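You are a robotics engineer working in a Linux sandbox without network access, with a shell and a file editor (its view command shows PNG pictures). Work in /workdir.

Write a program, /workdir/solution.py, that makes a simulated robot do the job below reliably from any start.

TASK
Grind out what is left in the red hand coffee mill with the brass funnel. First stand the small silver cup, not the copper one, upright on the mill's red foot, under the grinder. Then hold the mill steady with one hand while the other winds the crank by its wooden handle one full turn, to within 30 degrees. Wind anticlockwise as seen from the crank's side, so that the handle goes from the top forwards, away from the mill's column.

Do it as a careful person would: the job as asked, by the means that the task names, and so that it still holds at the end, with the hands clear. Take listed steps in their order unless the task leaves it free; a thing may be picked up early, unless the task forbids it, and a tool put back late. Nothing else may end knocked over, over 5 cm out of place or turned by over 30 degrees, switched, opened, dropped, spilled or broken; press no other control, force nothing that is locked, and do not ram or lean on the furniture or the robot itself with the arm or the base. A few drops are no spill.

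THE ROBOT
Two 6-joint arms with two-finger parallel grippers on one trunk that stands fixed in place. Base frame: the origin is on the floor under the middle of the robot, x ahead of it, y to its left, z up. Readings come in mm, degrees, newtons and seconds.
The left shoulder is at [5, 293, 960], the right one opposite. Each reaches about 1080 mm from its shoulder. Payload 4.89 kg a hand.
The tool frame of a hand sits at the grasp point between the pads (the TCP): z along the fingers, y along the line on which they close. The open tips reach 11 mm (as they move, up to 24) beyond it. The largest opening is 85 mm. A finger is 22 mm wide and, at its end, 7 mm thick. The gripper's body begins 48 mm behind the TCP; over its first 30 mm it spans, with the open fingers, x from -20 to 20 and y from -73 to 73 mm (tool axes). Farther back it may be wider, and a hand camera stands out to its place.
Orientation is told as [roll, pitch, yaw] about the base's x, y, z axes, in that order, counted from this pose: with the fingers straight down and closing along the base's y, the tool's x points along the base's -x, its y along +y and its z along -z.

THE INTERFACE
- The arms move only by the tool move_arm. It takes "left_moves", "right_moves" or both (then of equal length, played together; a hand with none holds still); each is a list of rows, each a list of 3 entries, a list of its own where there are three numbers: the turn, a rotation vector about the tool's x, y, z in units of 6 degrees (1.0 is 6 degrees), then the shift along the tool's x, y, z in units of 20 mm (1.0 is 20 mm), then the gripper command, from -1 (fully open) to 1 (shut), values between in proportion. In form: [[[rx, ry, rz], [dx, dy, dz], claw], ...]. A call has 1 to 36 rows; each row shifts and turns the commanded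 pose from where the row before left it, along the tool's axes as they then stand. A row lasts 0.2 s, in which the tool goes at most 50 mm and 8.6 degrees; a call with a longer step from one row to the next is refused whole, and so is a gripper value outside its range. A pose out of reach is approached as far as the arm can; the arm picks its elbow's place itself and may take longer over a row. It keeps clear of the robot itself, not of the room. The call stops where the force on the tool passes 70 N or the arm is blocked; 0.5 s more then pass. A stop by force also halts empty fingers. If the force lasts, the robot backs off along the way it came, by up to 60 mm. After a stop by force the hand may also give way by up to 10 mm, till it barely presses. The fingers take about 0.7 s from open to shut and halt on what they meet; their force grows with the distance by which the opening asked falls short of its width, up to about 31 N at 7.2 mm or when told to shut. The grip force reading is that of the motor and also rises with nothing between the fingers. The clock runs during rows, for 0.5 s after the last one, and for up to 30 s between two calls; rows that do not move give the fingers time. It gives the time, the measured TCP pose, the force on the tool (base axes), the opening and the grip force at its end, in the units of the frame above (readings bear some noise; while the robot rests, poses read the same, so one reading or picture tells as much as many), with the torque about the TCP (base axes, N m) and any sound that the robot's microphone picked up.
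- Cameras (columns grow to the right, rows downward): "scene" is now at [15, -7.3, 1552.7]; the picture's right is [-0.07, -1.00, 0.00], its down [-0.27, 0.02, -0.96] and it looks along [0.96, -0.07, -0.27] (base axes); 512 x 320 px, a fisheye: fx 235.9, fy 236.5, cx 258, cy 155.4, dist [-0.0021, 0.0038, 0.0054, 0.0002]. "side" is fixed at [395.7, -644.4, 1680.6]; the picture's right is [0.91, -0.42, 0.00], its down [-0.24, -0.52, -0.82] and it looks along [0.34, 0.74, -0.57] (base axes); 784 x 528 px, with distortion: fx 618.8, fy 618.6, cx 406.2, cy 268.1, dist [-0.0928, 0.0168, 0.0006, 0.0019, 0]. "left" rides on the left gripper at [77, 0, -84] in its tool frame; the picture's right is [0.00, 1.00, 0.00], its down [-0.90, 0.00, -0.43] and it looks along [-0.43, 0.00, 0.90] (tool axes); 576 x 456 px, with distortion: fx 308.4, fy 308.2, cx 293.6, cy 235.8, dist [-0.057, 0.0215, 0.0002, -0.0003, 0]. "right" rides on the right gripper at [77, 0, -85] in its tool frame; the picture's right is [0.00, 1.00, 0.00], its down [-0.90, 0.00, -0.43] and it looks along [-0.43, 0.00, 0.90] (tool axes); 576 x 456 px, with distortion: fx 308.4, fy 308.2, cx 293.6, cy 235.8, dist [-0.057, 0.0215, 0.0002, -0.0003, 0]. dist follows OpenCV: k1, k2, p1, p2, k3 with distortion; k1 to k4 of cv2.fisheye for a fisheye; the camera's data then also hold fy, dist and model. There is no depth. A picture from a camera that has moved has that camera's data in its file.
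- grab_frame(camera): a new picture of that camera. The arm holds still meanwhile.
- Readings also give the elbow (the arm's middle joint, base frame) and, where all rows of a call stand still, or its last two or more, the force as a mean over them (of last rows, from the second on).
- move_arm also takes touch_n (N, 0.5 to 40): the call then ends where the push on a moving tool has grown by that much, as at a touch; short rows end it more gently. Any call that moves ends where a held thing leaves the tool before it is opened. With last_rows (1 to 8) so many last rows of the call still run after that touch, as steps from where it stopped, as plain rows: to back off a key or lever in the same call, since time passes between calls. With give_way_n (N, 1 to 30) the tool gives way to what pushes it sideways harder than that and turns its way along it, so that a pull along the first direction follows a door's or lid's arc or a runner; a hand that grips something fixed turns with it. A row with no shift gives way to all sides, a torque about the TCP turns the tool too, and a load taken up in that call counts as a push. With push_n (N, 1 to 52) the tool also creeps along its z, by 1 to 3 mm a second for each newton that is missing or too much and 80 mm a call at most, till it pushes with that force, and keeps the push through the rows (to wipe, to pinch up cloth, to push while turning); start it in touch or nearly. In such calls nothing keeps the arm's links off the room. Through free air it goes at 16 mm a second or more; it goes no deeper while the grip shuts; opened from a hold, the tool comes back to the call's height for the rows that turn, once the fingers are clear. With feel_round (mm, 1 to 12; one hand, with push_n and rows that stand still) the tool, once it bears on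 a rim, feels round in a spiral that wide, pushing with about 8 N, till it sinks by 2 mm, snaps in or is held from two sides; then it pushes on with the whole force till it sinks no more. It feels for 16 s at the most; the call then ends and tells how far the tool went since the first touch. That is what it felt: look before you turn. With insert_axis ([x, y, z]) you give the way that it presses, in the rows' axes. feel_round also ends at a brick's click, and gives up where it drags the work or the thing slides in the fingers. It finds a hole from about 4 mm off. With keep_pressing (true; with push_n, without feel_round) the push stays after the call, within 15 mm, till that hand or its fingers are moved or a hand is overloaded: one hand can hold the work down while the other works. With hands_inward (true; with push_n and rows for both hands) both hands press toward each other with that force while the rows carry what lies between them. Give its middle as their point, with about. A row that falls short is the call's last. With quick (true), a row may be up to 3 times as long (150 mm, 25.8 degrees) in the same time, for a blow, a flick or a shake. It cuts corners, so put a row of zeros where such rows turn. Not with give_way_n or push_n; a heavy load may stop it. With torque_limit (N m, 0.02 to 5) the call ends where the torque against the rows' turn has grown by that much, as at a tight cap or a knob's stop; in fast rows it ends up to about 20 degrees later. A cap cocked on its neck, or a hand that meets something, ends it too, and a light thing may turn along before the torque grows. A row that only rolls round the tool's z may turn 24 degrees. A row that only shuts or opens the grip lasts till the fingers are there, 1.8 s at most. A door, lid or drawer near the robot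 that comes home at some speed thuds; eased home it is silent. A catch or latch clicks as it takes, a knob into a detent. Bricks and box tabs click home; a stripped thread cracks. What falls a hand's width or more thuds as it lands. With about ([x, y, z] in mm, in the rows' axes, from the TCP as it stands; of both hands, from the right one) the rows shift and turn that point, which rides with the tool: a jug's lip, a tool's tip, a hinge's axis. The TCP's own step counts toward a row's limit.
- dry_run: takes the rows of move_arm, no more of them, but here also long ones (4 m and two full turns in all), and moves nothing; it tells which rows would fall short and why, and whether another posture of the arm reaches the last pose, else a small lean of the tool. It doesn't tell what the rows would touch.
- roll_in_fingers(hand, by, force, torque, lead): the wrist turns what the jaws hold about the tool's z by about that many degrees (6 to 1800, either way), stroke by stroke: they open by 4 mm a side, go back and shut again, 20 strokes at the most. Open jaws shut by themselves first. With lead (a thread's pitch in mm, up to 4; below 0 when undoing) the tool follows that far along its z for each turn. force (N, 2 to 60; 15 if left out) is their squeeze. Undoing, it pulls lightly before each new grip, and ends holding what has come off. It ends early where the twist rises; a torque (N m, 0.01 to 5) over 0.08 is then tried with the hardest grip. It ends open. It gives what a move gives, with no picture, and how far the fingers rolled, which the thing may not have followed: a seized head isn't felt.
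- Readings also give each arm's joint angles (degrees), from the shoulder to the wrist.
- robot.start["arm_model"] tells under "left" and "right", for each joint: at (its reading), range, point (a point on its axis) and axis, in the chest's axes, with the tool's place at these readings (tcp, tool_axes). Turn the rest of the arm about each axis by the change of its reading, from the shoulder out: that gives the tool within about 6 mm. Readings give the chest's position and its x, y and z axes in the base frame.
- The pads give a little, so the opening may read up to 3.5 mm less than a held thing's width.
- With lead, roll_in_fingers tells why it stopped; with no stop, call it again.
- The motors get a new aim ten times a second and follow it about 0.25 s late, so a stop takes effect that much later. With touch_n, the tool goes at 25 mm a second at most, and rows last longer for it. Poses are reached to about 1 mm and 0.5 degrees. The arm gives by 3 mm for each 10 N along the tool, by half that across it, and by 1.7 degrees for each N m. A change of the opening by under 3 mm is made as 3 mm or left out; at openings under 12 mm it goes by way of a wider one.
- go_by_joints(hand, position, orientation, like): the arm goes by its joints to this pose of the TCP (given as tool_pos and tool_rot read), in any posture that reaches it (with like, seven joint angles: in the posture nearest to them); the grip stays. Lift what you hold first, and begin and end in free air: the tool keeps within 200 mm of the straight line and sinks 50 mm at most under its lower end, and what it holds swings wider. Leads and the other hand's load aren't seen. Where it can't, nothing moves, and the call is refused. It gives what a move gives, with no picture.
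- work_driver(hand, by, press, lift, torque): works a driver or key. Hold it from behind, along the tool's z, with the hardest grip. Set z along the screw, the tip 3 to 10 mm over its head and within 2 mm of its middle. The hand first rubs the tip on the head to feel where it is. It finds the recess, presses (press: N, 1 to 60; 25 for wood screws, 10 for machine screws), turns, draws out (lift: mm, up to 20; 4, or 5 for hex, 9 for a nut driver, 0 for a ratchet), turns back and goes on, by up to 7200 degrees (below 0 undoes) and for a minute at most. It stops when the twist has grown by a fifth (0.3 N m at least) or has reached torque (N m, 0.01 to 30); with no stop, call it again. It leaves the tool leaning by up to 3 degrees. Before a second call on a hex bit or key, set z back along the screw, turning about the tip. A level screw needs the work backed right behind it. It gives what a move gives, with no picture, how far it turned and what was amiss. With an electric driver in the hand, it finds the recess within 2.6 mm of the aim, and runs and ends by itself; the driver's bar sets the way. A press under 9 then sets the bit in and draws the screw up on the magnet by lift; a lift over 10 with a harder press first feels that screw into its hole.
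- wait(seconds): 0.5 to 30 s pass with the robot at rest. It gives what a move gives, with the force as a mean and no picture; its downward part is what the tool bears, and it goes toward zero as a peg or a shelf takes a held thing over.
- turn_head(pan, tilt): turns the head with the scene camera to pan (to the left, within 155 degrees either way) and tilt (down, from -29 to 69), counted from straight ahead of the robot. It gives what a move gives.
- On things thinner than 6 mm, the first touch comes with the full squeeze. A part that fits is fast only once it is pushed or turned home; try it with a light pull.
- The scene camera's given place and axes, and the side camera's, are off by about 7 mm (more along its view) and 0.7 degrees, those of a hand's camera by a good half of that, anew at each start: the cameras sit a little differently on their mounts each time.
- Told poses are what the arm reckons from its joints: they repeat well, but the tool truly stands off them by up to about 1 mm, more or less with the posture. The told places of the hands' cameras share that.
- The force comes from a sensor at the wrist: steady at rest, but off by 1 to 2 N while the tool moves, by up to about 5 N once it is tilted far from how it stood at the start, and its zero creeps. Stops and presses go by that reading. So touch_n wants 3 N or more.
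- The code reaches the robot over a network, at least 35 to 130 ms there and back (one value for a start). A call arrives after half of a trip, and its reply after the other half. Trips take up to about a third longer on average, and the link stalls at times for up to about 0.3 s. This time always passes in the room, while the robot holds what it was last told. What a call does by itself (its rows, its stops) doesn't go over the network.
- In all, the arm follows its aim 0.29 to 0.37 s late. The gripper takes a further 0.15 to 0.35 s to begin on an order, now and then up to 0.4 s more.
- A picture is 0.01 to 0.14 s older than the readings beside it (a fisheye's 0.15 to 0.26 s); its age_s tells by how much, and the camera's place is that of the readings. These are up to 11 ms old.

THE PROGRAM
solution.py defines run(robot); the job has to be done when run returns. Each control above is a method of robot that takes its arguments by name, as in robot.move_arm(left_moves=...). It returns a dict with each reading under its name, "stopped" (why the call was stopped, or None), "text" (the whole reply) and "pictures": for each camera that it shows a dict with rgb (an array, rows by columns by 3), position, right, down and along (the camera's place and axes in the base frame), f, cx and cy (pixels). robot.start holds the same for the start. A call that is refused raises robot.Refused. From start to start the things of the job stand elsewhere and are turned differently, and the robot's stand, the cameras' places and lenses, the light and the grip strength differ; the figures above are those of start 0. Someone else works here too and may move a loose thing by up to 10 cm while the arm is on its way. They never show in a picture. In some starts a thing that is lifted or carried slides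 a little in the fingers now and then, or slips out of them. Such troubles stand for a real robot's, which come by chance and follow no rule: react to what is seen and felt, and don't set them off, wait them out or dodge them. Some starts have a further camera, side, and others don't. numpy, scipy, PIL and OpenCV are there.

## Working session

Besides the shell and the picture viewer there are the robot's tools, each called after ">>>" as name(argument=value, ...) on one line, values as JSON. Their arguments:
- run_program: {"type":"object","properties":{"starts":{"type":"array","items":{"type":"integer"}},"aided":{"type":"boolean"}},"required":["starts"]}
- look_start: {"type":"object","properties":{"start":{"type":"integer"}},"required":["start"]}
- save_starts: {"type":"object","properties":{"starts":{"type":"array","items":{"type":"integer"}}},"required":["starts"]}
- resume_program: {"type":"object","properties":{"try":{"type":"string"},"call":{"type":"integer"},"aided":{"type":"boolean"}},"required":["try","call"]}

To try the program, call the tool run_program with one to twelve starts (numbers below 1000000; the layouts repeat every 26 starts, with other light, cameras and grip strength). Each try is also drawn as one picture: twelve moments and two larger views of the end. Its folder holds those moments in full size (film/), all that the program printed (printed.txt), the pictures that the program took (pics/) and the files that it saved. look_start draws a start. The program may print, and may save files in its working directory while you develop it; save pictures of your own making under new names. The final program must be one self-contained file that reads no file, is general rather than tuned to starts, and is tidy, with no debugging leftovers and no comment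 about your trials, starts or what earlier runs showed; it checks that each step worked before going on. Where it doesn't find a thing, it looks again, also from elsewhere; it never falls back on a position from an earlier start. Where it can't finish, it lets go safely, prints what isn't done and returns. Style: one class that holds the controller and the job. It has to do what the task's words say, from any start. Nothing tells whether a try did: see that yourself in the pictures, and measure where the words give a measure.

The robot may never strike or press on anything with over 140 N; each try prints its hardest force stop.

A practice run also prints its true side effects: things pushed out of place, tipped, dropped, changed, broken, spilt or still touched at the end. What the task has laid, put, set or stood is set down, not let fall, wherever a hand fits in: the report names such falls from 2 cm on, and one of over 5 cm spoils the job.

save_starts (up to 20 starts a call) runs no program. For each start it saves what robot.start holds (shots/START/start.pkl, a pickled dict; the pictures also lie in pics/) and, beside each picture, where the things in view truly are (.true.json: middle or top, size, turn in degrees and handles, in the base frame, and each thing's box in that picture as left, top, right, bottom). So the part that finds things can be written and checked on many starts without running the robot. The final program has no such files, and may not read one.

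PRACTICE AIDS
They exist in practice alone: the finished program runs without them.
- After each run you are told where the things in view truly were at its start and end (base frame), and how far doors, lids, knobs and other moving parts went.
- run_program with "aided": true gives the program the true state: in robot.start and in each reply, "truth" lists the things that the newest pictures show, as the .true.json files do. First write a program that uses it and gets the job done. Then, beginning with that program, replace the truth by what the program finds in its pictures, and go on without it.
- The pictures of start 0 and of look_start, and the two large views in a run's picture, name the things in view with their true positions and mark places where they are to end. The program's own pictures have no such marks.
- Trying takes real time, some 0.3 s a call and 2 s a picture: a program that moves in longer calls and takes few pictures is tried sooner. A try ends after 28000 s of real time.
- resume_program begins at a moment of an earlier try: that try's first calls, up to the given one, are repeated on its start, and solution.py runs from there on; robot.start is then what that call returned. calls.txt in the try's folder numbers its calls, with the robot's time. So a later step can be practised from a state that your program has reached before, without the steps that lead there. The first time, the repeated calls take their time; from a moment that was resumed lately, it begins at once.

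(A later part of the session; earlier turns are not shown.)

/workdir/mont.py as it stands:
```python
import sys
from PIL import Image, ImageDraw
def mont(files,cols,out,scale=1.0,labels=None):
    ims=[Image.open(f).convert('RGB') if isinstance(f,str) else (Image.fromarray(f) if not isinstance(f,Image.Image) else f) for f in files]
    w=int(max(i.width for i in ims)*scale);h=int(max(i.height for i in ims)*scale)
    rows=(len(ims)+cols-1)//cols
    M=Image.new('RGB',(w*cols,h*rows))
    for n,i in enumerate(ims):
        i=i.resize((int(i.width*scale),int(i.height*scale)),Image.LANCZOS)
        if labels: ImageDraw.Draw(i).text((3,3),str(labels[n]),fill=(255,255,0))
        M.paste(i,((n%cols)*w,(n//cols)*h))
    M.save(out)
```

```bash
cd /workdir; mkdir -p dev; cat > dev/kin.py <<'E'
import math
import numpy as np
import cv2
from scipy.spatial.transform import Rotation as Rot

R_DOWN = np.diag([-1.0, 1.0, -1.0])
MIRROR = np.array([1.0, -1.0, 1.0])
BASE = np.array([60.0, 420.0, 960.0])
UPPER, FORE, SIDE, WRIST, TOOL = 425.0, 392.0, 134.0, 100.0, 242.0
Q_LO = np.radians([-170, -95, 2, -66, -170, -175])
Q_HI = np.radians([170, 112, 164, 273, 170, 175])
UP = np.array([0.0, 0.0, 1.0])

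def rpy_to_R(a):
    return Rot.from_euler('xyz', a, degrees=True).as_matrix() @ R_DOWN
def R_to_rpy(R):
    return Rot.from_matrix(R @ R_DOWN).as_euler('xyz', degrees=True)

def frames(hand, q):
    q = np.asarray(q, float)
    q1, q2, q3, q4, q5, q6 = [q[..., i, None] for i in range(6)]
    z = 0 * q1
    u = np.concatenate([np.cos(q1), -np.sin(q1), z], -1)
    n = np.concatenate([np.sin(q1), np.cos(q1), z], -1)
    a = np.sin(q2) * u + np.cos(q2) * UP
    b = np.sin(q2 + q3) * u + np.cos(q2 + q3) * UP
    t = q2 + q3 - q4
    e = np.cos(t) * u - np.sin(t) * UP
    d = -np.sin(t) * u - np.cos(t) * UP
    tz = np.sin(q5) * d - np.cos(q5) * n
    m = np.sin(q5) * n + np.cos(q5) * d
    tx = -(np.cos(q6) * e + np.sin(q6) * m)
    el = BASE + UPPER * a
    w1 = el + FORE * b
    wc = w1 - SIDE * n + WRIST * e
    out = dict(n=n, a=a, b=b, e=e, el=el, w1=w1, wc=wc, p=wc + TOOL * tz, tx=tx, tz=tz, base=BASE + 0 * u)
    if hand == 'right':
        out = {k: v * MIRROR for k, v in out.items()}
    out['R'] = np.stack([out['tx'], np.cross(out['tz'], out['tx']), out['tz']], -1)
    return out

def ik(hand, p, R, flip=1):
    p = np.asarray(p, float); tx = R[..., 0]; tz = R[..., 2]
    if hand == 'right':
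        p, tx, tz = p * MIRROR, tx * MIRROR, tz * MIRROR
    w = p - TOOL * tz - BASE
    r = np.hypot(w[..., 0], w[..., 1])
    q1 = -np.arctan2(w[..., 1], w[..., 0]) - np.arcsin(np.clip(SIDE / np.maximum(r, 1), -1, 1))
    z = 0 * q1
    u = np.stack([np.cos(q1), -np.sin(q1), z], -1)
    n = np.stack([np.sin(q1), np.cos(q1), z], -1)
    dot = lambda a, b: (a * b).sum(-1)
    q5 = flip * np.arccos(np.clip(-dot(tz, n), -1, 1))
    t = np.arctan2(-flip * dot(tz, u), -flip * tz[..., 2] + z)
    e = np.cos(t)[..., None] * u - np.sin(t)[..., None] * UP
    d = -np.sin(t)[..., None] * u - np.cos(t)[..., None] * UP
    m = np.sin(q5)[..., None] * n + np.cos(q5)[..., None] * d
    q6 = np.arctan2(-dot(tx, m), -dot(tx, e))
    v = w - WRIST * e
    h, k = dot(v, u), v[..., 2]
    c = (h * h + k * k - UPPER ** 2 - FORE ** 2) / (2 * UPPER * FORE)
    q3 = np.arccos(np.clip(c, -1, 1))
    q2 = np.arctan2(h, k) - np.arctan2(FORE * np.sin(q3), UPPER + FORE * np.cos(q3))
    q4 = (q2 + q3 - t - Q_LO[3] + 0.18) % (2 * np.pi) + Q_LO[3] - 0.18
    q = np.stack([q1, q2, q3, q4, q5, q6], -1)
    ok = (np.abs(c) < 1) & (r > SIDE) & np.all((q > Q_LO) & (q < Q_HI), -1)
    return q, ok
def q_of(r, hand):
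    a = r[hand + '_joint angles']
    return np.radians([a[0], a[1]] + list(a[3:]))
E
cat > dev/t_kin.py <<'E'
import pickle,sys
sys.path.insert(0,'dev')
from kin import *
for s in range(0,26,3):
    st=pickle.load(open(f'shots/{s}/start.pkl','rb'))
    for h in('left','right'):
        q=q_of(st,h);f=frames(h,q)
        q2,ok=ik(h,np.array(st[h+'_tool_pos']),rpy_to_R(st[h+'_tool_rot']))
        print(s,h,(f['p']-st[h+'_tool_pos']).round(1),R_to_rpy(f['R']).round(1),np.degrees(q2-q).round(1),ok)
rng=np.random.default_rng(0)
q=rng.uniform(Q_LO,Q_HI,(1000,6));q[:,1]=rng.uniform(0,1,1000);q[:,2]=rng.uniform(0.2,2,1000);q[:,0]*=0.5
for h in('left','right'):
    f=frames(h,q)
    q2,ok=ik(h,f['p'],f['R'],np.sign(q[:,4]))
    print(np.mean(np.abs(q2-q).max(1)<1e-6),ok.mean())
E
python3 dev/t_kin.py
```

```text
0 left [0.  0.2 0.1] [-0.1  0.   0.1] [ 0.  -0.   0.1  0.1  0.  -0.1] True
0 right [0.1 0.2 0.2] [ 0.  -0.1 -0.1] [ 0.  -0.   0.1  0.   0.   0. ] True
3 left [0.  0.2 0. ] [-0.  0.  0.] [ 0.  0. -0.  0.  0.  0.] True
3 right [ 0.2  0.2 -0.1] [0. 0. 0.] [-0. -0.  0. -0.  0. -0.] True
6 left [-0.2  0.3  0. ] [-0.  0.  0.] [ 0.  0. -0.  0.  0.  0.] True
6 right [0.1 0.4 0.3] [ 0.2 -0.1 -0. ] [-0. -0.  0. -0.  0. -0.] True
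9 left [ 0.1 -0.1 -0.1] [ 0.   0.  -0.1] [-0.  -0.   0.  -0.   0.   0.1] True
9 right [0.  0.4 0.6] [-0.1 -0.1  0. ] [-0.1 -0.   0.1 -0.   0.  -0.1] True
12 left [0.1 0.1 0.3] [-0.1 -0.1  0.1] [ 0.   0.   0.  -0.   0.  -0.1] True
12 right [ 0.1  0.4 -0.3] [-0.   0.1 -0. ] [-0.  -0.1  0.1  0.1  0.  -0. ] True
15 left [-0.1  0.   0.1] [ 0.  -0.1  0.1] [-0.  -0.   0.   0.  -0.  -0.1] True
15 right [-0.4  0.4 -0.5] [-0.1  0.1  0.1] [-0.1 -0.   0.   0.1  0.   0. ] True
18 left [-0.6  0.1  0.3] [-0.   0.1  0. ] [-0.   0.   0.   0.1  0.  -0. ] True
18 right [0.1 0.  0.2] [ 0.   0.  -0.1] [-0.  -0.   0.1  0.   0.  -0. ] True
21 left [-0.3  0.4  0.5] [-0.  -0.1  0.1] [ 0.1  0.   0.1  0.1  0.  -0. ] True
21 right [-0.3  0.3  0.5] [ 0.  -0.1 -0.1] [-0.1  0.   0.  -0.   0.  -0.1] True
24 left [-0.1  0.6  0.5] [-0.  0.  0.] [ 0.1  0.   0.1  0.1  0.  -0. ] True
24 right [-0.3 -0.   0.6] [ 0.   0.  -0.1] [-0.  -0.   0.1  0.1  0.  -0. ] True
1.0 1.0
1.0 1.0
```

```bash
cd /workdir; cat > dev/xlib.py <<'E'
def unit(v):
    v = np.asarray(v, float); return v / np.linalg.norm(v)
def tool_R(az, pitch, roll=0.0):
    """fingers point along azimuth az, pitch below level; roll 0 has the camera underneath"""
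    az, pitch, roll = np.radians([az, pitch, roll])
    tz = np.array([np.cos(az) * np.cos(pitch), np.sin(az) * np.cos(pitch), -np.sin(pitch)])
    ty = np.array([-np.sin(az), np.cos(az), 0])
    R = np.stack([np.cross(ty, tz), ty, tz], -1)
    return R @ Rot.from_rotvec([0, 0, roll]).as_matrix()
CAM_P = np.array([77., 0, -84.5]); CAM_TILT = 25.5
def look_pose(cam, target, roll=0.0):
    d = unit(np.subtract(target, cam))
    Rc = tool_R(np.degrees(np.arctan2(d[1], d[0])), np.degrees(np.arcsin(-d[2])), roll)
    R = Rc @ Rot.from_rotvec([0, np.radians(CAM_TILT), 0]).as_matrix()
    return np.asarray(cam, float) - R @ CAM_P, R
class X:
    def __init__(s, robot):
        s.rb = robot; s.r = robot.start; s.g = {'left': -1.0, 'right': -1.0}
    def pose(s, h):
        return np.array(s.r[h + '_tool_pos']), rpy_to_R(s.r[h + '_tool_rot'])
    def rows(s, h, poses, step=40, ang=7):
        p0, R0 = s.pose(h); out = []
        for p, R in poses:
            p = np.asarray(p, float)
            rv = Rot.from_matrix(R0.T @ R).as_rotvec()
            n = max(1, int(np.ceil(max(np.linalg.norm(p - p0) / step, np.degrees(np.linalg.norm(rv)) / ang))))
            for i in range(n):
                Ri = R0 @ Rot.from_rotvec(rv * i / n).as_matrix()
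                out.append([list(map(float, np.degrees(rv) / n / 6)), list(map(float, Ri.T @ (p - p0) / n / 20)), s.g[h]])
            p0, R0 = p, R
        return out
    def go(s, h, p, R=None, step=40, ang=7, **kw):
        if R is None: R = s.pose(h)[1]
        return s.path(h, [(p, R)], step, ang, **kw)
    def path(s, h, poses, step=40, ang=7, **kw):
        rows = s.rows(h, poses, step, ang)
        while rows:
            s.r = s.rb.move_arm(**{h + '_moves': rows[:36]}, **kw); rows = rows[36:]
            if s.r['stopped']: break
        s.rep(h, *poses[-1]); return s.r
    def rep(s, h, p, R):
        p1, R1 = s.pose(h)
        print('t%.1f' % s.r['time'], h, 'p', p1, 'err', (p1 - p).round(1), 'ang', np.degrees(Rot.from_matrix(R1 @ R.T).as_rotvec()).round(1), 'F', s.r[h + '_contact_force'], 'T', s.r[h + '_torque'], 'w', s.r[h + '_width'], s.r[h + '_grasp_force'], 'q', s.r[h + '_joint angles'], s.r['stopped'], list(s.r.get('pictures', {})))
    def grip(s, h, g, n=1):
        s.g[h] = g
        s.r = s.rb.move_arm(**{h + '_moves': [[[0, 0, 0], [0, 0, 0], g]] * n}); s.rep(h, *s.pose(h))
    def joints(s, h, p, R, flip=1):
        q, ok = ik(h, p, R, flip); q = np.degrees(q)
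        print('joints', q.round(0), ok)
        try:
            s.r = s.rb.go_by_joints(hand=h, position=list(map(float, p)), orientation=list(map(float, R_to_rpy(R))), like=[float(v) for v in (q[0], q[1], 0, q[2], q[3], q[4], q[5])])
        except s.rb.Refused as e:
            print('refused', e); return False
        s.rep(h, p, R); return True
    def pic(s, c):
        r = s.rb.grab_frame(camera=c); return r['pictures'][c]
E
cat > dev/e1.py <<'E'
def run(robot):
    x = X(robot)
    r = robot.turn_head(pan=0, tilt=30); print(r['text'], list(r.keys()))
    r = robot.grab_frame(camera='scene'); print(r['text'], list(r.keys()))
    x.go('right', [420, -200, 1250], tool_R(0, 90)); print(x.r['text'])
    x.go('left', [380, 300, 1300], tool_R(0, 90))
    p, R = look_pose([420, 130, 1300], [420, -200, 1320], 0)
    x.joints('left', p, R); print(x.r['text'])
    x.pic('left')
    for az in (45, 90, 135, 170, 0, -90):
        x.go('right', [420, -200, 1250], tool_R(az, 90)); x.pic('left')
    x.go('right', [420, -200, 1250], tool_R(90, 90))
    for g in (-0.5, 0, 0.5, 1):
        x.grip('right', g); x.pic('left'); x.pic('right')
    x.go('right', [420, -200, 1250], tool_R(0, 90)); x.pic('left')
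    print(robot.dry_run(right_moves=[[[0,0,0],[-40,0,0],-1]])['text'])
E
cat dev/kin.py dev/xlib.py dev/e1.py > solution.py; python3 -c "
from solution import *
p, R = look_pose([420, 130, 1300], [420, -200, 1320], 0)
print(p,R)
for f in (1,-1): q,ok=ik('left',p,R,f);print(np.degrees(q),ok)
"
```

```text
[ 420.          22.7862377 1339.6794553] [[-2.29695160e-17  1.00000000e+00  5.67609090e-17]
 [ 3.75120663e-01  6.12323400e-17 -9.26975991e-01]
 [-9.26975991e-01  0.00000000e+00 -3.75120663e-01]]
[  6.04695114 -15.13964265 100.01459564  99.46625335  22.80664402
 -74.23049911] True
[  6.04695114  12.12390698  66.08090424 272.79611157 -22.80664402
 105.76950089] True
```

>>> run_program(starts=[0], aided=true)

```text
start 0: the program ran to its end; ended at 39 s after 34 calls; force stops 0; side effects: none; picture: runs/004_start0/film.png
truly, at the start (base frame, mm): grounds cup middle [642.0, 358.0, 945.0], turned 96.0 degrees; coffee mill foot top [728.0, -98.0, 929.0], turned -91.0 degrees; coffee mill middle [735.0, -98.0, 1053.0], turned -91.0 degrees; coffee mill crank middle [726.0, -198.0, 1129.0], turned to -0.0 degrees (shut 0.0, open 360.0)
truly, at the end (base frame, mm): grounds cup middle [642.0, 358.0, 945.0], turned 96.0 degrees; coffee mill foot top [728.0, -98.0, 929.0], turned -91.0 degrees; coffee mill middle [735.0, -98.0, 1053.0], turned -91.0 degrees; coffee mill crank middle [726.0, -198.0, 1129.0], turned to -0.0 degrees (shut 0.0, open 360.0); water pitcher middle [675.0, -417.0, 1010.0], turned -90.0 degrees; fizz button middle [835.0, -270.0, 1254.0], slid to -0.0 (shut 0.0, open 2.0); soda maker head middle [845.0, -269.0, 1226.0], slid to 0.7 (shut 0.0, open 41.0)
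truly, parts that move: coffee mill crank turns from 0 (shut) to 360 (open) degrees: -0 at the start, -0 to -0 on the way, -0 at the end; fizz button slides from 0 (shut) to 2 (open) mm: -0 at the start, -0 to -0 on the way, -0 at the end; soda maker head slides from 0 (shut) to 41 (open) mm: 0.7 at the start, 0.7 to 0.7 on the way, 0.7 at the end
-15.1, -430.0, 1378.0]
chest position: [-0.0, -0.1, 960.0]
chest axes: [[1.0, 0.0, 0.0], [0.0, 1.0, 0.0], [0.0, 0.0, 1.0]]
head pan, tilt: [0.0, 30.0]
t9.0 right p [ 420.  -199.6 1249.7] err [ 0.   0.4 -0.3] ang [-0.   0.   0.1] F [-0.4, -0.4, 0.4] T [0.07, -0.05, 0.01] w 85.2 0.1 q [12.9, -10.2, 0.0, 83.4, 73.2, 90.0, -32.2] None []
t11.2 right p [ 420.  -199.5 1249.2] err [ 0.   0.5 -0.8] ang [-0.  -0.   0.2] F [-0.3, -0.1, -0.1] T [0.04, -0.05, 0.01] w 85.2 0.0 q [13.0, -10.2, 0.0, 83.4, 73.2, 90.0, -77.2] None []
t13.4 right p [ 419.9 -200.6 1250. ] err [-0.1 -0.6  0. ] ang [-0.  -0.  -0.2] F [-0.1, -0.3, 0.1] T [0.04, 0.0, 0.0] w 85.2 0.0 q [12.8, -10.2, 0.0, 83.3, 73.1, 90.0, -121.9] None []
t15.3 right p [ 419.9 -200.2 1249.9] err [-0.1 -0.2 -0.1] ang [-0.1  0.   0. ] F [-0.5, -0.4, 0.2] T [0.09, -0.09, 0.02] w 85.2 0.0 q [13.0, -10.2, 0.0, 83.3, 73.1, 90.1, -157.1] None []
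t21.1 right p [ 419.9 -199.8 1250.4] err [-0.1  0.2  0.4] ang [ 0.2 -0.2  0.1] F [0.1, -0.1, 0.1] T [0.03, 0.02, 0.01] w 85.2 0.0 q [12.8, -10.3, 0.0, 83.4, 73.3, 89.9, 12.7] None []
t24.5 right p [ 419.6 -200.  1250.3] err [-0.4  0.   0.3] ang [ 0.2  0.2 -0.2] F [-0.1, -0.4, 0.2] T [0.09, -0.01, -0.01] w 85.2 0.0 q [12.8, -10.1, 0.0, 83.2, 72.9, 89.8, 103.0] None []
t27.5 right p [ 420.9 -201.  1250.5] err [ 0.9 -1.   0.5] ang [  0.4  -0.2 107.2] F [0.0, -0.2, 0.1] T [0.05, 0.0, 0.02] w 85.2 0.2 q [12.5, -10.1, 0.0, 83.2, 72.9, 89.6, 175.4] None []
t28.8 right p [ 420.9 -201.  1250.5] err [0. 0. 0.] ang [0. 0. 0.] F [-0.4, -0.4, 0.2] T [0.07, -0.07, 0.02] w 64.5 0.1 q [12.5, -10.1, 0.0, 83.2, 72.9, 89.6, 175.4] None []
t30.3 right p [ 420.8 -202.  1250.4] err [0. 0. 0.] ang [0. 0. 0.] F [-0.1, -0.3, 0.1] T [0.06, -0.02, 0.02] w 42.5 0.1 q [12.4, -10.2, 0.0, 83.2, 72.9, 89.6, 175.2] None []
t31.8 right p [ 420.8 -202.1 1250.4] err [0. 0. 0.] ang [0. 0. 0.] F [0.1, -0.1, 0.1] T [0.03, 0.01, 0.02] w 21.2 0.1 q [12.4, -10.2, 0.0, 83.2, 72.9, 89.6, 175.2] None []
t33.5 right p [ 420.8 -202.  1250.4] err [0. 0. 0.] ang [0. 0. 0.] F [-0.1, -0.4, 0.0] T [0.08, -0.01, 0.02] w 0.0 22.5 q [12.4, -10.2, 0.0, 83.2, 72.9, 89.6, 175.2] None []
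t39.1 right p [ 419.9 -199.3 1249.9] err [-0.1  0.7 -0.1] ang [-0.2  0.1 -0.1] F [-0.7, -0.1, 0.2] T [0.03, -0.12, 0.02] w 0.0 22.6 q [13.1, -10.0, 0.0, 83.1, 73.0, 90.2, 13.2] None []
right hand would fall short: row 1 (row 1: joint 3 at its end (1 is at the shoulder); short by 460.0 mm and 0.0 degrees; no clear posture reaches the last pose from here)
```

```bash
cd /workdir; ls runs/004_start0 runs/004_start0/pics; head -c 3500 runs/004_start0/printed.txt; cat runs/004_start0/calls.txt | head -20; python3 -c "
from mont import mont
import glob
f=sorted(glob.glob('runs/004_start0/pics/*.png'))[4:]
f=[a for a in f if 'scene' not in a]
mont([f[i] for i in (0,1,2,3,4,5,7,8,13,14,15)],4,'v/a.png',0.85)
"
```

```text
runs/004_start0:
calls.txt
film
film.png
pics
printed.txt
solution.py

runs/004_start0/pics:
000_left.json
000_left.png
000_right.json
000_right.png
000_scene.json
000_scene.png
000_side.json
000_side.png
002_scene.json
002_scene.png
007_left.json
007_left.png
009_left.json
009_left.png
011_left.json
011_left.png
014_left.json
014_left.png
016_left.json
016_left.png
019_left.json
019_left.png
021_left.json
021_left.png
025_left.json
025_left.png
026_right.json
026_right.png
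028_left.json
028_left.png
029_right.json
029_right.png
031_left.json
031_left.png
032_right.json
032_right.png
035_left.json
035_left.png
036_right.json
036_right.png
039_left.json
039_left.png
time: 1.3
left_tool_pos: [360.4, 143.4, 1377.9]
left_tool_rot: [-0.1, 0.0, 0.0]
left_contact_force: [-0.1, -0.1, 0.1]
left_torque: [0.02, -0.02, 0.0]
left_width: 85.2
left_grasp_force: 0.0
left_joint angles: [23.4, -3.7, 0.0, 56.7, 53.0, 89.9, 23.5]
left_elbow: [32.1, 425.0, 1383.8]
right_tool_pos: [361.1, -143.7, 1378.1]
right_tool_rot: [0.0, -0.1, 0.0]
right_contact_force: [-0.1, 0.0, 0.0]
right_torque: [0.0, -0.01, 0.0]
right_width: 85.2
right_grasp_force: 0.0
right_joint angles: [23.4, -3.7, 0.0, 56.7, 53.1, 90.0, 23.5]
right_elbow: [31.9, -424.0, 1384.0]
chest position: [-0.0, -0.1, 960.0]
chest axes: [[1.0, 0.0, 0.0], [0.0, 1.0, 0.0], [0.0, 0.0, 1.0]]
head pan, tilt: [0.0, 30.0] ['stopped', 'text', 'time', 'left_tool_pos', 'left_tool_rot', 'left_contact_force', 'left_torque', 'left_width', 'left_grasp_force', 'left_joint angles', 'left_elbow', 'right_tool_pos', 'right_tool_rot', 'right_contact_force', 'right_torque', 'right_width', 'right_grasp_force', 'right_joint angles', 'right_elbow', 'chest position', 'chest axes', 'head pan, tilt', 'truth', 'pictures']
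taken ['stopped', 'text', 'taken', 'truth', 'pictures']
t2.8 right p [ 419.9 -199.9 1250.6] err [-0.1  0.1  0.6] ang [ 0.1 -0.  -0.1] F [0.0, -0.2, 0.5] T [0.05, -0.02, 0.03] w 85.2 0.0 q [12.9, -10.2, 0.0, 83.2, 73.0, 89.9, 12.9] None []
time: 2.8
left_tool_pos: [360.3, 143.3, 1377.9]
left_tool_rot: [-0.1, 0.0, 0.0]
left_contact_force: [0.2, -0.1, 0.0]
left_torque: [0.02, 0.03, 0.0]
left_width: 85.2
left_grasp_force: 0.2
left_joint angles: [23.4, -3.7, 0.0, 56.7, 53.0, 89.9, 23.4]
left_elbow: [32.0, 424.0, 1384.0]
right_tool_pos: [419.9, -199.9, 1250.6]
right_tool_rot: [0.1, 0.0, -0.1]
right_contact_force: [0.0, -0.2, 0.5]
right_torque: [0.05, -0.02, 0.03]
right_width: 85.2
right_grasp_force: 0.0
right_joint angles: [12.9, -10.2, 0.0, 83.2, 73.0, 89.9, 12.9]
right_elbow: [-15.1, -430.0, 1378.0]
right joints allow a turn about the tool's z of: [160.0, -180.0]
chest position: [-0.1, -0.1, 960.0]
chest axes: [[1.0, 0.0, 0.0001], [0.0, 1.0, 0.0], [-0.0001, 0.0, 1.0]]
head pan, tilt: [0.0, 30.0]
t4.5 left p [ 378.9  300.4 1300.3] err [-1.1  0.4  0.3] ang [-0.3  0.  -0. ] F [-0.7, -0.8, 1.4] T [0.12, -0.11, 0.01] w 85.2 0.0 q [-2.8, -18.6, 0.0, 81.3, 62.7, 89.7, -2.9] None []
joints [  6. -15. 100.  99.  23. -74.] True
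t6.8 left p [ 419.9   23.  1339.9] err [-0.1  0.2  0.2] ang [ 0.1 -0.2 -0. ] F [-0.6, 1.3, -1.2] T [-0.17, 0.03, 0.0] w 85.2 0.1 q [6.0, -15.1, 0.0, 99.9, 99.2, 22.9, -74.5] None []
time: 6.8
left_tool_pos: [419.9, 23.0, 1339.9]
left_tool_rot: [0.4, -67.9, -90.4]
left_contact_force: [-0.6, 1.3, -1.2]
left_torque: [-0.17, 0.03, 0.0]
left_width: 85.2
left_grasp_force: 0.1
left_joint angles: [6.0, -15.1, 0.0, 99.9, 99.2, 22.9, -74.5]
left_elbow: [-50.9, 425.1, 1370.0]
right_tool_pos: [420.0, -199.8, 1250.4]
right_tool_rot: [0.0, -0.1, -0.1]
right_contact_force: [-0.4, -0.4, 0.3]
right_torque: [0.06, -0.04, 0.01]
right_width: 85.2
right_grasp_force: 0.2
right_joint angles: [13.0, -10.2, 0.0, 83.3, 73.2, 90.0, 13.0]
right_elbow: [-15.1, -430.0, 1378.0]
chest position: [-0.0, -0.1, 960.0]
chest axes: [[1.0, 0.0, 0.0], [0.0, 1.0, 0.0], [0.0, 0.0, 1.0]]
head pan, tilt: [0.0, 30.0]
t9.0 right p [ 420.  -199.6 1249.7] err [ 0.   0.4 -0.3] ang [-0.   0.   0.1] F [-0.4, -0.4, 0.4] T [0.07, -0.05, 0.01] w 85.2 0.1 q [12.9, -10.2, 0.0, 83.4, 73.2, 90.0, -32.2] None []
t11.2 right p [ 420.  -199.5 1249.2] err [ 0.   0.5 -0.8] ang [-0.  -0.   0.2] F [-0.3, -0.1, -0.1] T [0.04, -0.051 1.3 s turn_head
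2 1.4 s grab_frame
3 2.8 s move_arm
4 4.5 s move_arm
5 6.8 s go_by_joints
6 6.9 s grab_frame
7 9.0 s move_arm
8 9.1 s grab_frame
9 11.2 s move_arm
10 11.3 s grab_frame
11 13.4 s move_arm
12 13.5 s grab_frame
13 15.3 s move_arm
14 15.4 s grab_frame
15 21.1 s move_arm
16 21.2 s grab_frame
17 24.5 s move_arm
18 24.6 s grab_frame
19 27.5 s move_arm
20 28.8 s move_arm
```

View /workdir/v/a.png

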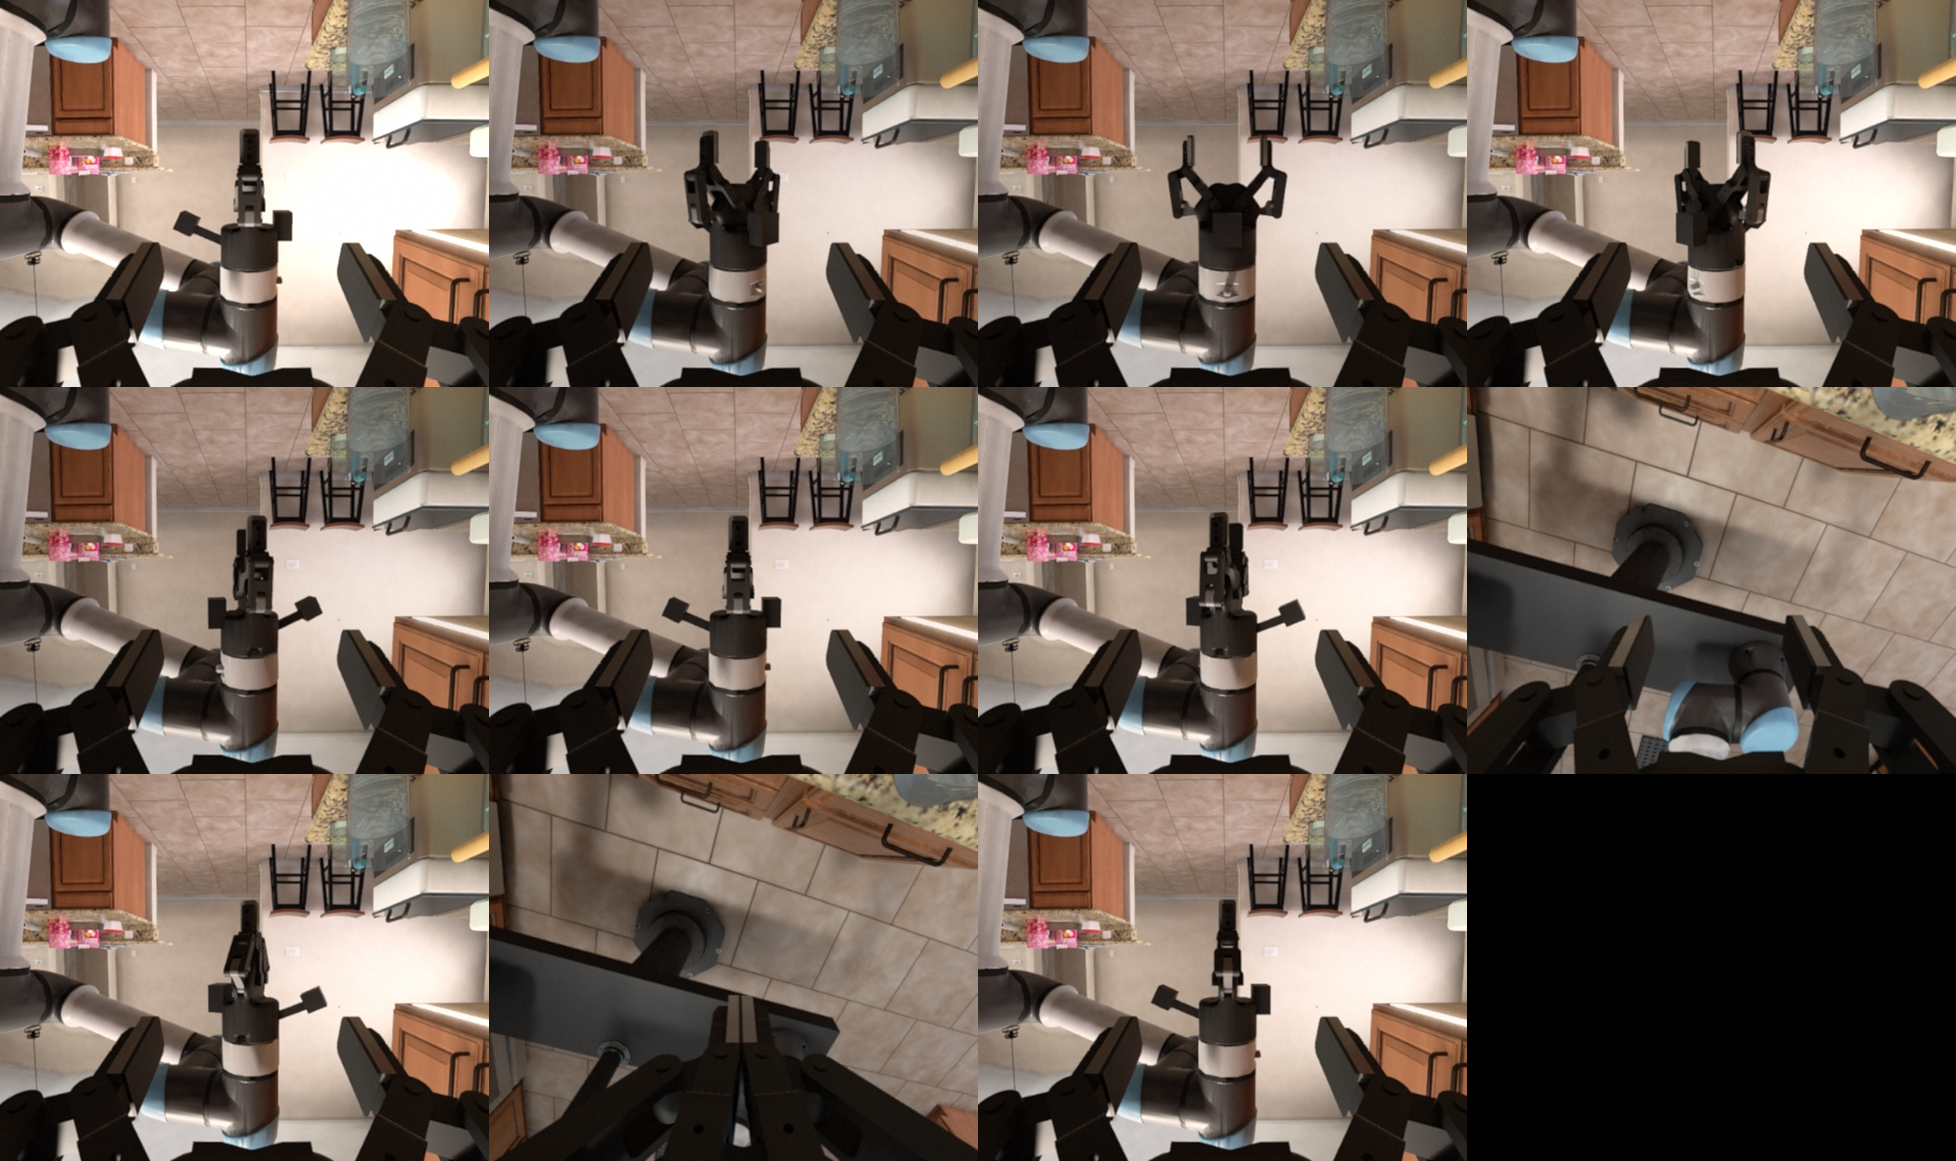

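```bash
cd /workdir; cat > dev/vis.py <<'E'
import json, sys, glob
import numpy as np, cv2
from PIL import Image, ImageDraw
sys.path.insert(0,'/workdir')
from mont import mont
def load(f):
    c=json.load(open(f.replace('.png','.json')))
    for k in('position','right','down','along','dist'): c[k]=np.array(c[k],float)
    c['rgb']=np.array(Image.open(f).convert('RGB')); return c
def project(c,P):
    P=np.asarray(P,float)-c['position']
    x,y,z=P@c['right'],P@c['down'],P@c['along']; d=c['dist']
    if c['model']=='fisheye':
        r=np.hypot(x,y)+1e-9; t=np.arctan2(r,z); t2=t*t
        s=t*(1+t2*(d[0]+t2*(d[1]+t2*(d[2]+t2*d[3]))))/r
        return np.stack([c['cx']+c['f']*x*s,c['cy']+c['fy']*y*s],-1)
    z=np.maximum(z,1e-3);x=x/z;y=y/z;r2=np.minimum(x*x+y*y,4)
    k=1+r2*(d[0]+r2*(d[1]+r2*d[4]))
    return np.stack([c['cx']+c['f']*(x*k+2*d[2]*x*y+d[3]*(r2+2*x*x)),c['cy']+c['fy']*(y*k+d[2]*(r2+2*y*y)+2*d[3]*x*y)],-1)
def ortho(c,o,a,b,ra,rb,res=0.5,grid=20,gamma=1.0):
    A=np.arange(ra[0],ra[1],res);B=np.arange(rb[1],rb[0],-res)
    P=np.array(o,float)+A[None,:,None]*np.array(a,float)+B[:,None,None]*np.array(b,float)
    uv=project(c,P).astype(np.float32)
    im=cv2.remap(c['rgb'],uv[...,0],uv[...,1],cv2.INTER_CUBIC)
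    im=Image.fromarray((255*(im/255.)**gamma).astype(np.uint8))
    if grid:
        d=ImageDraw.Draw(im,'RGBA')
        for v in range(int(np.ceil(ra[0]/grid))*grid,int(ra[1]),grid):
            d.line([((v-ra[0])/res,0),((v-ra[0])/res,im.height)],fill=(0,255,255,70)); d.text(((v-ra[0])/res+1,0),str(v),fill=(0,0,255))
        for v in range(int(np.ceil(rb[0]/grid))*grid,int(rb[1]),grid):
            d.line([(0,(rb[1]-v)/res),(im.width,(rb[1]-v)/res)],fill=(0,255,255,70)); d.text((0,(rb[1]-v)/res),str(v),fill=(0,0,255))
    return im
E
python3 -c "
import sys;sys.path.insert(0,'dev')
from vis import *
d='runs/004_start0/pics/'
mont([ortho(load(d+f),[420,-200,1250],[-1,0,0],[0,0,1],(-110,130),(-40,310),0.45,gamma=0.6) for f in ('007_left.png','011_left.png','039_left.png')],3,'v/a.png')
"
```

```text
(no output)
```

View /workdir/v/a.png

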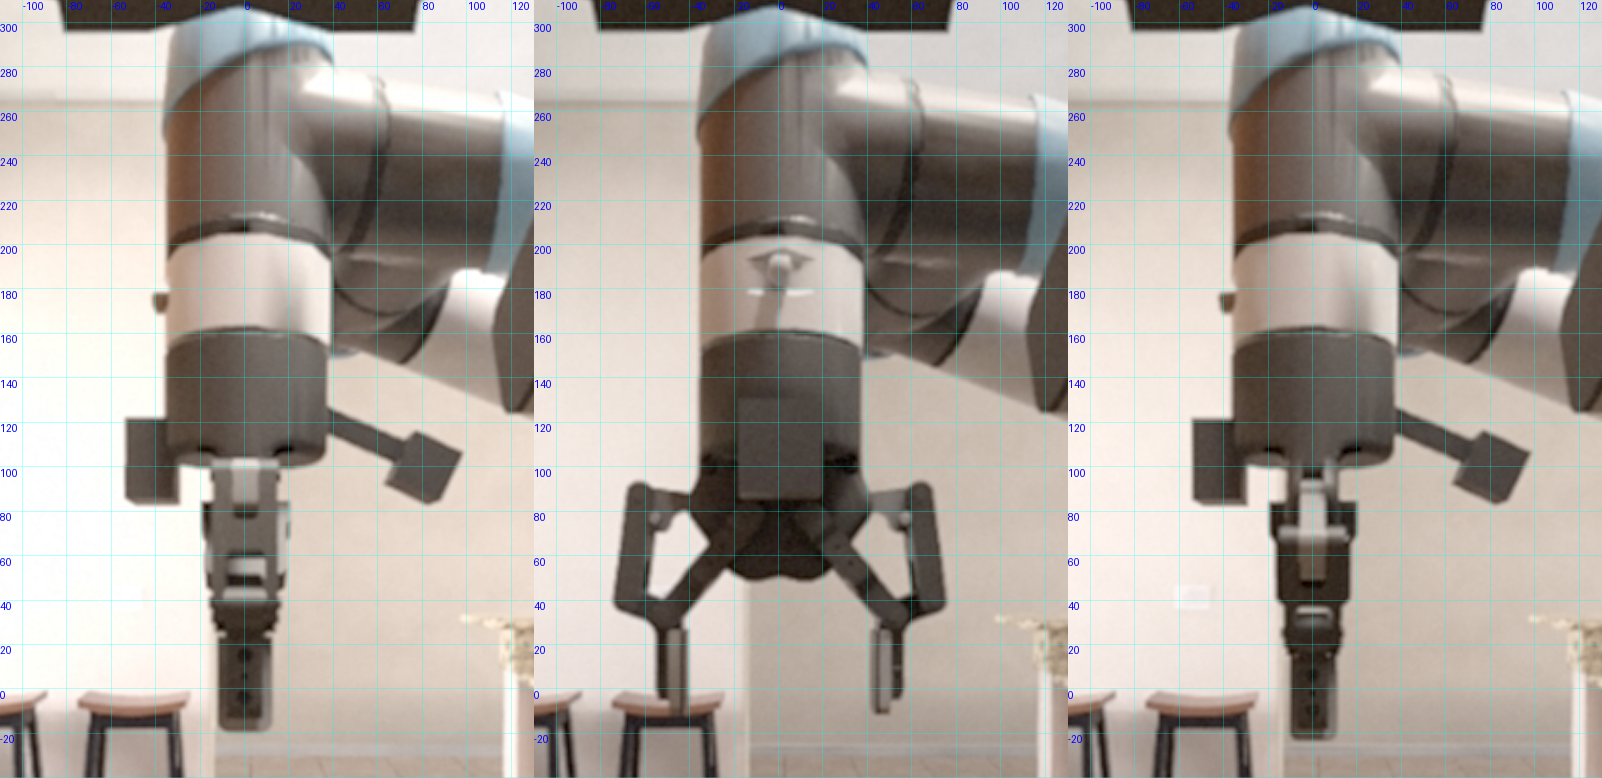

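```bash
cd /workdir; cat > dev/e2.py <<'E'
def run(robot):
    x = X(robot)
    T = {t['name']: t for t in robot.start['truth']}
    m = np.array(T['coffee mill foot']['top']); c = np.array(T['grounds cup']['centre'])
    x.go('left', [300, 420, 1350], tool_R(0, 90))
    x.go('right', [350, -300, 1350], tool_R(0, 90))
    robot.turn_head(pan=0, tilt=32); x.pic('scene')
    for cam, tg in (([480, m[1], 1330], m + [0, 0, 130]), ([460, m[1], 1190], m + [0, 0, 200]), ([450, m[1], 1072], m + [0, 0, 143]), ([450, m[1], 990], m + [0, 0, 100]), ([480, m[1]-150, 1072], m + [0, 0, 143]), ([450, -350, 1300], m + [100, -150, 0])):
        p, R = look_pose(cam, tg, 0)
        x.go('right', p, R); x.pic('right')
    x.go('right', [350, -420, 1350], tool_R(0, 90))
    for cam, tg in (([480, 300, 1330], c), ([c[0]-170, c[1], 1130], c), ([c[0]-210, c[1], 1000], c), ([480, 150, 1072], m + [0, 0, 143]), ([480, 150, 1300], [900,150,915])):
        p, R = look_pose(cam, tg, 0)
        x.go('left', p, R); x.pic('left')
    print(x.r['truth'])
E
cat dev/kin.py dev/xlib.py dev/e2.py > solution.py
```

```text
(no output)
```

>>> run_program(starts=[0,12], aided=true)

```text
start 0: the program ran to its end; ended at 31 s after 27 calls; force stops 0; side effects: none; picture: runs/005_start0/film.png
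truly, at the start (base frame, mm): grounds cup middle [642.0, 358.0, 945.0], turned 96.0 degrees; coffee mill foot top [728.0, -98.0, 929.0], turned -91.0 degrees; coffee mill middle [735.0, -98.0, 1053.0], turned -91.0 degrees; coffee mill crank middle [726.0, -198.0, 1129.0], turned to -0.0 degrees (shut 0.0, open 360.0)
truly, at the end (base frame, mm): grounds cup middle [642.0, 358.0, 945.0], turned 96.0 degrees; coffee mill foot top [728.0, -98.0, 929.0], turned -91.0 degrees; coffee mill middle [735.0, -98.0, 1053.0], turned -91.0 degrees; coffee mill crank middle [726.0, -198.0, 1129.0], turned to -0.0 degrees (shut 0.0, open 360.0)
truly, parts that move: coffee mill crank turns from 0 (shut) to 360 (open) degrees: -0 at the start, -0 to -0 on the way, -0 at the end; fizz button slides from 0 (shut) to 2 (open) mm: -0 at the start, -0 to -0 on the way, -0 at the end; soda maker head slides from 0 (shut) to 41 (open) mm: 0.7 at the start, 0.7 to 0.7 on the way, 0.7 at the end; tea cabinet top drawer slides from 0 (shut) to 420 (open) mm: 0 at the start, 0 to 0 on the way, 0 at the end; ice maker lid turns from 0 (shut) to 92 (open) degrees: -0 at the start, -0 to -0 on the way, -0 at the end; ice maker power button slides from 0 (shut) to 2 (open) mm: -0 at the start, -0 to -0 on the way, -0 at the end; brewer lid turns from 0 (shut) to 95 (open) degrees: -0 at the start, -0 to -0 on the way, -0 at the end; frother button slides from 0 (shut) to 2 (open) mm: -0 at the start, -0 to -0 on the way, -0 at the end
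.2 0.1 q [27.6, -0.8, 0.0, 107.4, 155.2, 111.1, 18.0] None []
t11.1 right p [ 560.2  -98.6 1105. ] err [ 0.8 -0.6 -0.1] ang [-0.  -0.1 -0.4] F [2.1, -0.4, 2.0] T [0.08, 0.45, 0.06] w 85.2 0.1 q [30.7, 8.6, 0.0, 122.7, 192.3, 117.9, 14.5] None []
t12.2 right p [ 552.5  -98.  1038.4] err [-1.3  0.   0.4] ang [0.1 0.2 0.3] F [2.7, -0.9, 2.6] T [0.09, 0.56, 0.15] w 85.2 0.1 q [31.9, 21.6, 0.0, 127.6, 218.6, 120.0, 10.7] None []
t14.0 right p [ 573.7 -191.5 1105.5] err [ 0.1 -0.1  0.4] ang [-0.2 -0.  -0.1] F [2.9, 0.5, 1.4] T [-0.07, 0.39, 0.1] w 85.2 0.1 q [-3.2, -3.1, 0.0, 134.8, 191.7, 59.6, -16.5] None []
t16.2 right p [ 548.3 -324.1 1248.5] err [-0.4 -0.7 -0.3] ang [ 0.2 -0.2  0.1] F [0.9, 0.2, 1.0] T [-0.03, 0.19, 0.01] w 85.2 0.0 q [-8.9, -12.7, 0.0, 93.0, 99.8, 81.3, -22.6] None []
t18.4 right p [ 350.3 -417.7 1351.2] err [0.3 2.3 1.2] ang [-0.2 -0.2 -0.2] F [0.0, -0.5, 0.6] T [0.09, 0.02, 0.01] w 85.2 0.1 q [-27.0, -21.5, 0.0, 74.2, 52.9, 90.1, -26.9] None []
t21.5 left p [ 549.7  326.5 1244.1] err [-0.8  1.3  0.5] ang [ 0.1  0.  -0. ] F [0.0, -0.2, 0.0] T [0.03, -0.02, 0.0] w 85.2 0.1 q [-4.9, 1.0, 0.0, 73.7, 73.3, 89.8, 14.8] None []
t23.3 left p [ 569.9  357.8 1071.4] err [-0.5 -0.2 -0.4] ang [-0.1  0.3  0.1] F [-1.2, 0.4, 0.2] T [-0.02, -0.19, -0.02] w 85.2 0.0 q [-9.5, -6.6, 0.0, 112.5, 122.5, 87.2, -9.0] None []
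t26.0 left p [ 547.1  357.6 1004. ] err [ 0.9 -0.4 -0.3] ang [ 0.1 -0.2 -0. ] F [-1.5, -0.4, 0.9] T [0.09, -0.05, 0.1] w 85.2 0.0 q [-14.1, -5.6, 0.0, 145.3, 188.7, 79.2, -9.3] None []
t28.4 left p [ 558.    72.3 1104.8] err [ 0.6 -0.3 -0.3] ang [0.2 0.2 0.3] F [-2.2, 1.6, -0.2] T [-0.05, -0.12, 0.05] w 85.2 0.0 q [9.7, 3.6, 0.0, 128.0, 191.0, 58.9, -16.9] None []
t30.9 left p [ 582.4  151.  1250.6] err [-0.6  1.   0.1] ang [-0.1 -0.4 -0.1] F [-0.7, 0.6, 0.2] T [-0.05, -0.07, 0.0] w 85.2 0.0 q [16.6, 1.1, 0.0, 81.2, 103.8, 96.1, 15.4] None []
[{'name': 'grounds cup', 'centre': [642.0, 358.0, 945.0], 'size': [80.0, 76.0, 60.0], 'yaw': 96.0, 'tilt': 0, 'foot_top_z': [915.0, 975.0]}, {'name': 'coffee mill foot', 'top': [728.0, -98.0, 929.0], 'size': [92.0, 92.0], 'yaw': -91.0}, {'name': 'coffee mill', 'centre': [735.0, -98.0, 1053.0], 'size': [150.0, 185.0, 275.0], 'yaw': -91.0, 'tilt': 0, 'foot_top_z': [915.0, 1190.0]}, {'name': 'coffee mill crank', 'centre': [726.0, -198.0, 1129.0], 'handles': [[726.0, -218.0, 1147.0]], 'moves': 'turns', 'axis': [-0.02, -1.0, 0.0], 'pivot': [727.0, -158.0, 1072.0], 'now': -0.0, 'shut_open': [0.0, 360.0]}]

start 12: the program ran to its end; ended at 30 s after 27 calls; force stops 0; side effects: none; picture: runs/005_start12/film.png
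truly, at the start (base frame, mm): grounds cup middle [698.0, 244.0, 945.0], turned 152.0 degrees; coffee mill foot top [763.0, -95.0, 929.0], turned 180.0 degrees; coffee mill middle [763.0, -103.0, 1053.0], turned 180.0 degrees; coffee mill crank middle [664.0, -95.0, 1129.0], turned to -0.0 degrees (shut 0.0, open 360.0)
truly, at the end (base frame, mm): grounds cup middle [698.0, 244.0, 945.0], turned 152.0 degrees; coffee mill foot top [763.0, -95.0, 929.0], turned 180.0 degrees; coffee mill middle [763.0, -103.0, 1053.0], turned 180.0 degrees; coffee mill crank middle [664.0, -95.0, 1129.0], turned to -0.0 degrees (shut 0.0, open 360.0); copper bean cup middle [720.0, 354.0, 950.0], turned 180.0 degrees
truly, parts that move: coffee mill crank turns from 0 (shut) to 360 (open) degrees: -0 at the start, -0 to -0 on the way, -0 at the end; fizz button slides from 0 (shut) to 2 (open) mm: -0 at the start, -0 to -0 on the way, -0 at the end; soda maker head slides from 0 (shut) to 41 (open) mm: 0.7 at the start, 0.7 to 0.7 on the way, 0.7 at the end; tea cabinet top drawer slides from 0 (shut) to 420 (open) mm: 0 at the start, 0 to 0 on the way, 0 at the end; brewer lid turns from 0 (shut) to 95 (open) degrees: -0 at the start, -0 to -0 on the way, -0 at the end; frother button slides from 0 (shut) to 2 (open) mm: -0 at the start, -0 to -0 on the way, -0 at the end; pod cabinet drawer slides from 0 (shut) to 420 (open) mm: 0 at the start, 0 to 0 on the way, 0 at the end
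1] T [0.09, 0.31, 0.37] w 85.2 0.1 q [31.1, 8.9, 0.0, 122.4, 192.2, 117.9, 14.3] None []
t12.3 right p [ 553.7  -95.  1036.7] err [-0.8  0.   0.3] ang [ 0.1  0.1 -0.3] F [-1.3, -2.8, 3.8] T [0.04, 0.45, 0.4] w 85.2 0.1 q [32.3, 21.6, 0.0, 127.0, 216.9, 120.7, 11.6] None []
t14.1 right p [ 576.6 -193.8 1105. ] err [-0.1 -0.  -0.1] ang [-0.   0.2  0.2] F [-1.9, -2.0, 3.3] T [-0.13, 0.21, 0.1] w 85.2 0.2 q [-1.9, -2.7, 0.0, 134.6, 192.8, 63.1, -14.0] None []
t16.3 right p [ 551.1 -324.6 1253.7] err [ 0.  -0.3  0.6] ang [-0.1 -0.1  0.2] F [-0.7, -0.4, 1.2] T [0.02, -0.02, -0.01] w 85.2 0.1 q [-9.2, -13.4, 0.0, 93.9, 102.3, 80.9, -21.9] None []
t18.5 right p [ 350.3 -418.8 1348. ] err [ 0.3  1.2 -2. ] ang [ 0.2 -0.2  0. ] F [0.2, 0.1, -0.1] T [-0.01, 0.06, -0.01] w 85.2 0.0 q [-27.6, -21.7, 0.0, 74.9, 53.3, 89.7, -27.6] None []
t20.8 left p [ 561.4  279.  1251.6] err [ 0.2 -0.1 -0.7] ang [-0.1  0.3  0.2] F [-0.1, 0.2, -0.4] T [-0.03, -0.02, 0.01] w 85.2 0.0 q [0.2, 0.6, 0.0, 74.6, 79.6, 88.7, -14.0] None []
t22.8 left p [ 626.7  244.5 1072.3] err [0.3 0.5 0.5] ang [-0.  -0.4 -0.1] F [-0.4, 0.4, -0.2] T [-0.06, -0.07, -0.03] w 85.2 0.0 q [4.7, 4.8, 0.0, 101.6, 123.8, 91.4, 4.4] None []
t24.6 left p [ 602.9  244.2 1004.5] err [0.7 0.2 0.2] ang [-0.1  0.2 -0.2] F [-1.1, 0.5, 0.1] T [-0.05, -0.18, -0.09] w 85.2 0.0 q [6.4, 7.3, 0.0, 131.8, 188.5, 94.7, 4.1] None []
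t26.9 left p [ 562.3   78.4 1104.9] err [-0.4  0.  -0.2] ang [ 0.  -0.   0.2] F [-0.5, 0.7, -2.5] T [-0.2, -0.36, -0.08] w 85.2 0.0 q [10.6, 3.8, 0.0, 128.3, 193.2, 63.1, -14.1] None []
t29.5 left p [ 583.3  149.8 1249.6] err [ 0.3 -0.2 -0.9] ang [ 0.1 -0.  -0.2] F [-0.8, 0.1, -0.9] T [-0.01, -0.19, -0.01] w 85.2 0.2 q [16.7, 1.4, 0.0, 80.8, 103.3, 96.2, 15.4] None []
[{'name': 'grounds cup', 'centre': [698.0, 244.0, 945.0], 'size': [80.0, 76.0, 60.0], 'yaw': 152.0, 'tilt': 0, 'foot_top_z': [915.0, 975.0]}, {'name': 'coffee mill foot', 'top': [763.0, -95.0, 929.0], 'size': [92.0, 92.0], 'yaw': 180.0}, {'name': 'coffee mill', 'centre': [763.0, -103.0, 1053.0], 'size': [150.0, 185.0, 275.0], 'yaw': 180.0, 'tilt': 0, 'foot_top_z': [915.0, 1190.0]}, {'name': 'coffee mill crank', 'centre': [664.0, -95.0, 1129.0], 'handles': [[643.0, -94.0, 1147.0]], 'moves': 'turns', 'axis': [-1.0, 0.01, 0.0], 'pivot': [703.0, -95.0, 1072.0], 'now': -0.0, 'shut_open': [0.0, 360.0]}, {'name': 'copper bean cup', 'centre': [720.0, 354.0, 950.0], 'size': [72.0, 68.0, 70.0], 'yaw': 180.0, 'tilt': 0, 'foot_top_z': [915.0, 985.0]}]
```

```bash
cd /workdir; python3 -c "
from mont import mont
import glob
f=sorted(glob.glob('runs/005_start12/pics/*.png'))[4:]
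print([a[-13:] for a in f]);print([a[-13:] for a in sorted(glob.glob('runs/005_start0/pics/*.png'))[4:]])
mont(f,4,'v/a.png',0.85)
"
```

```text
['005_scene.png', '007_right.png', '009_right.png', '012_right.png', '014_right.png', '016_right.png', '019_right.png', '/022_left.png', '/025_left.png', '/027_left.png', '/029_left.png', '/032_left.png']
['005_scene.png', '007_right.png', '009_right.png', '012_right.png', '014_right.png', '016_right.png', '019_right.png', '/023_left.png', '/025_left.png', '/027_left.png', '/030_left.png', '/032_left.png']
```

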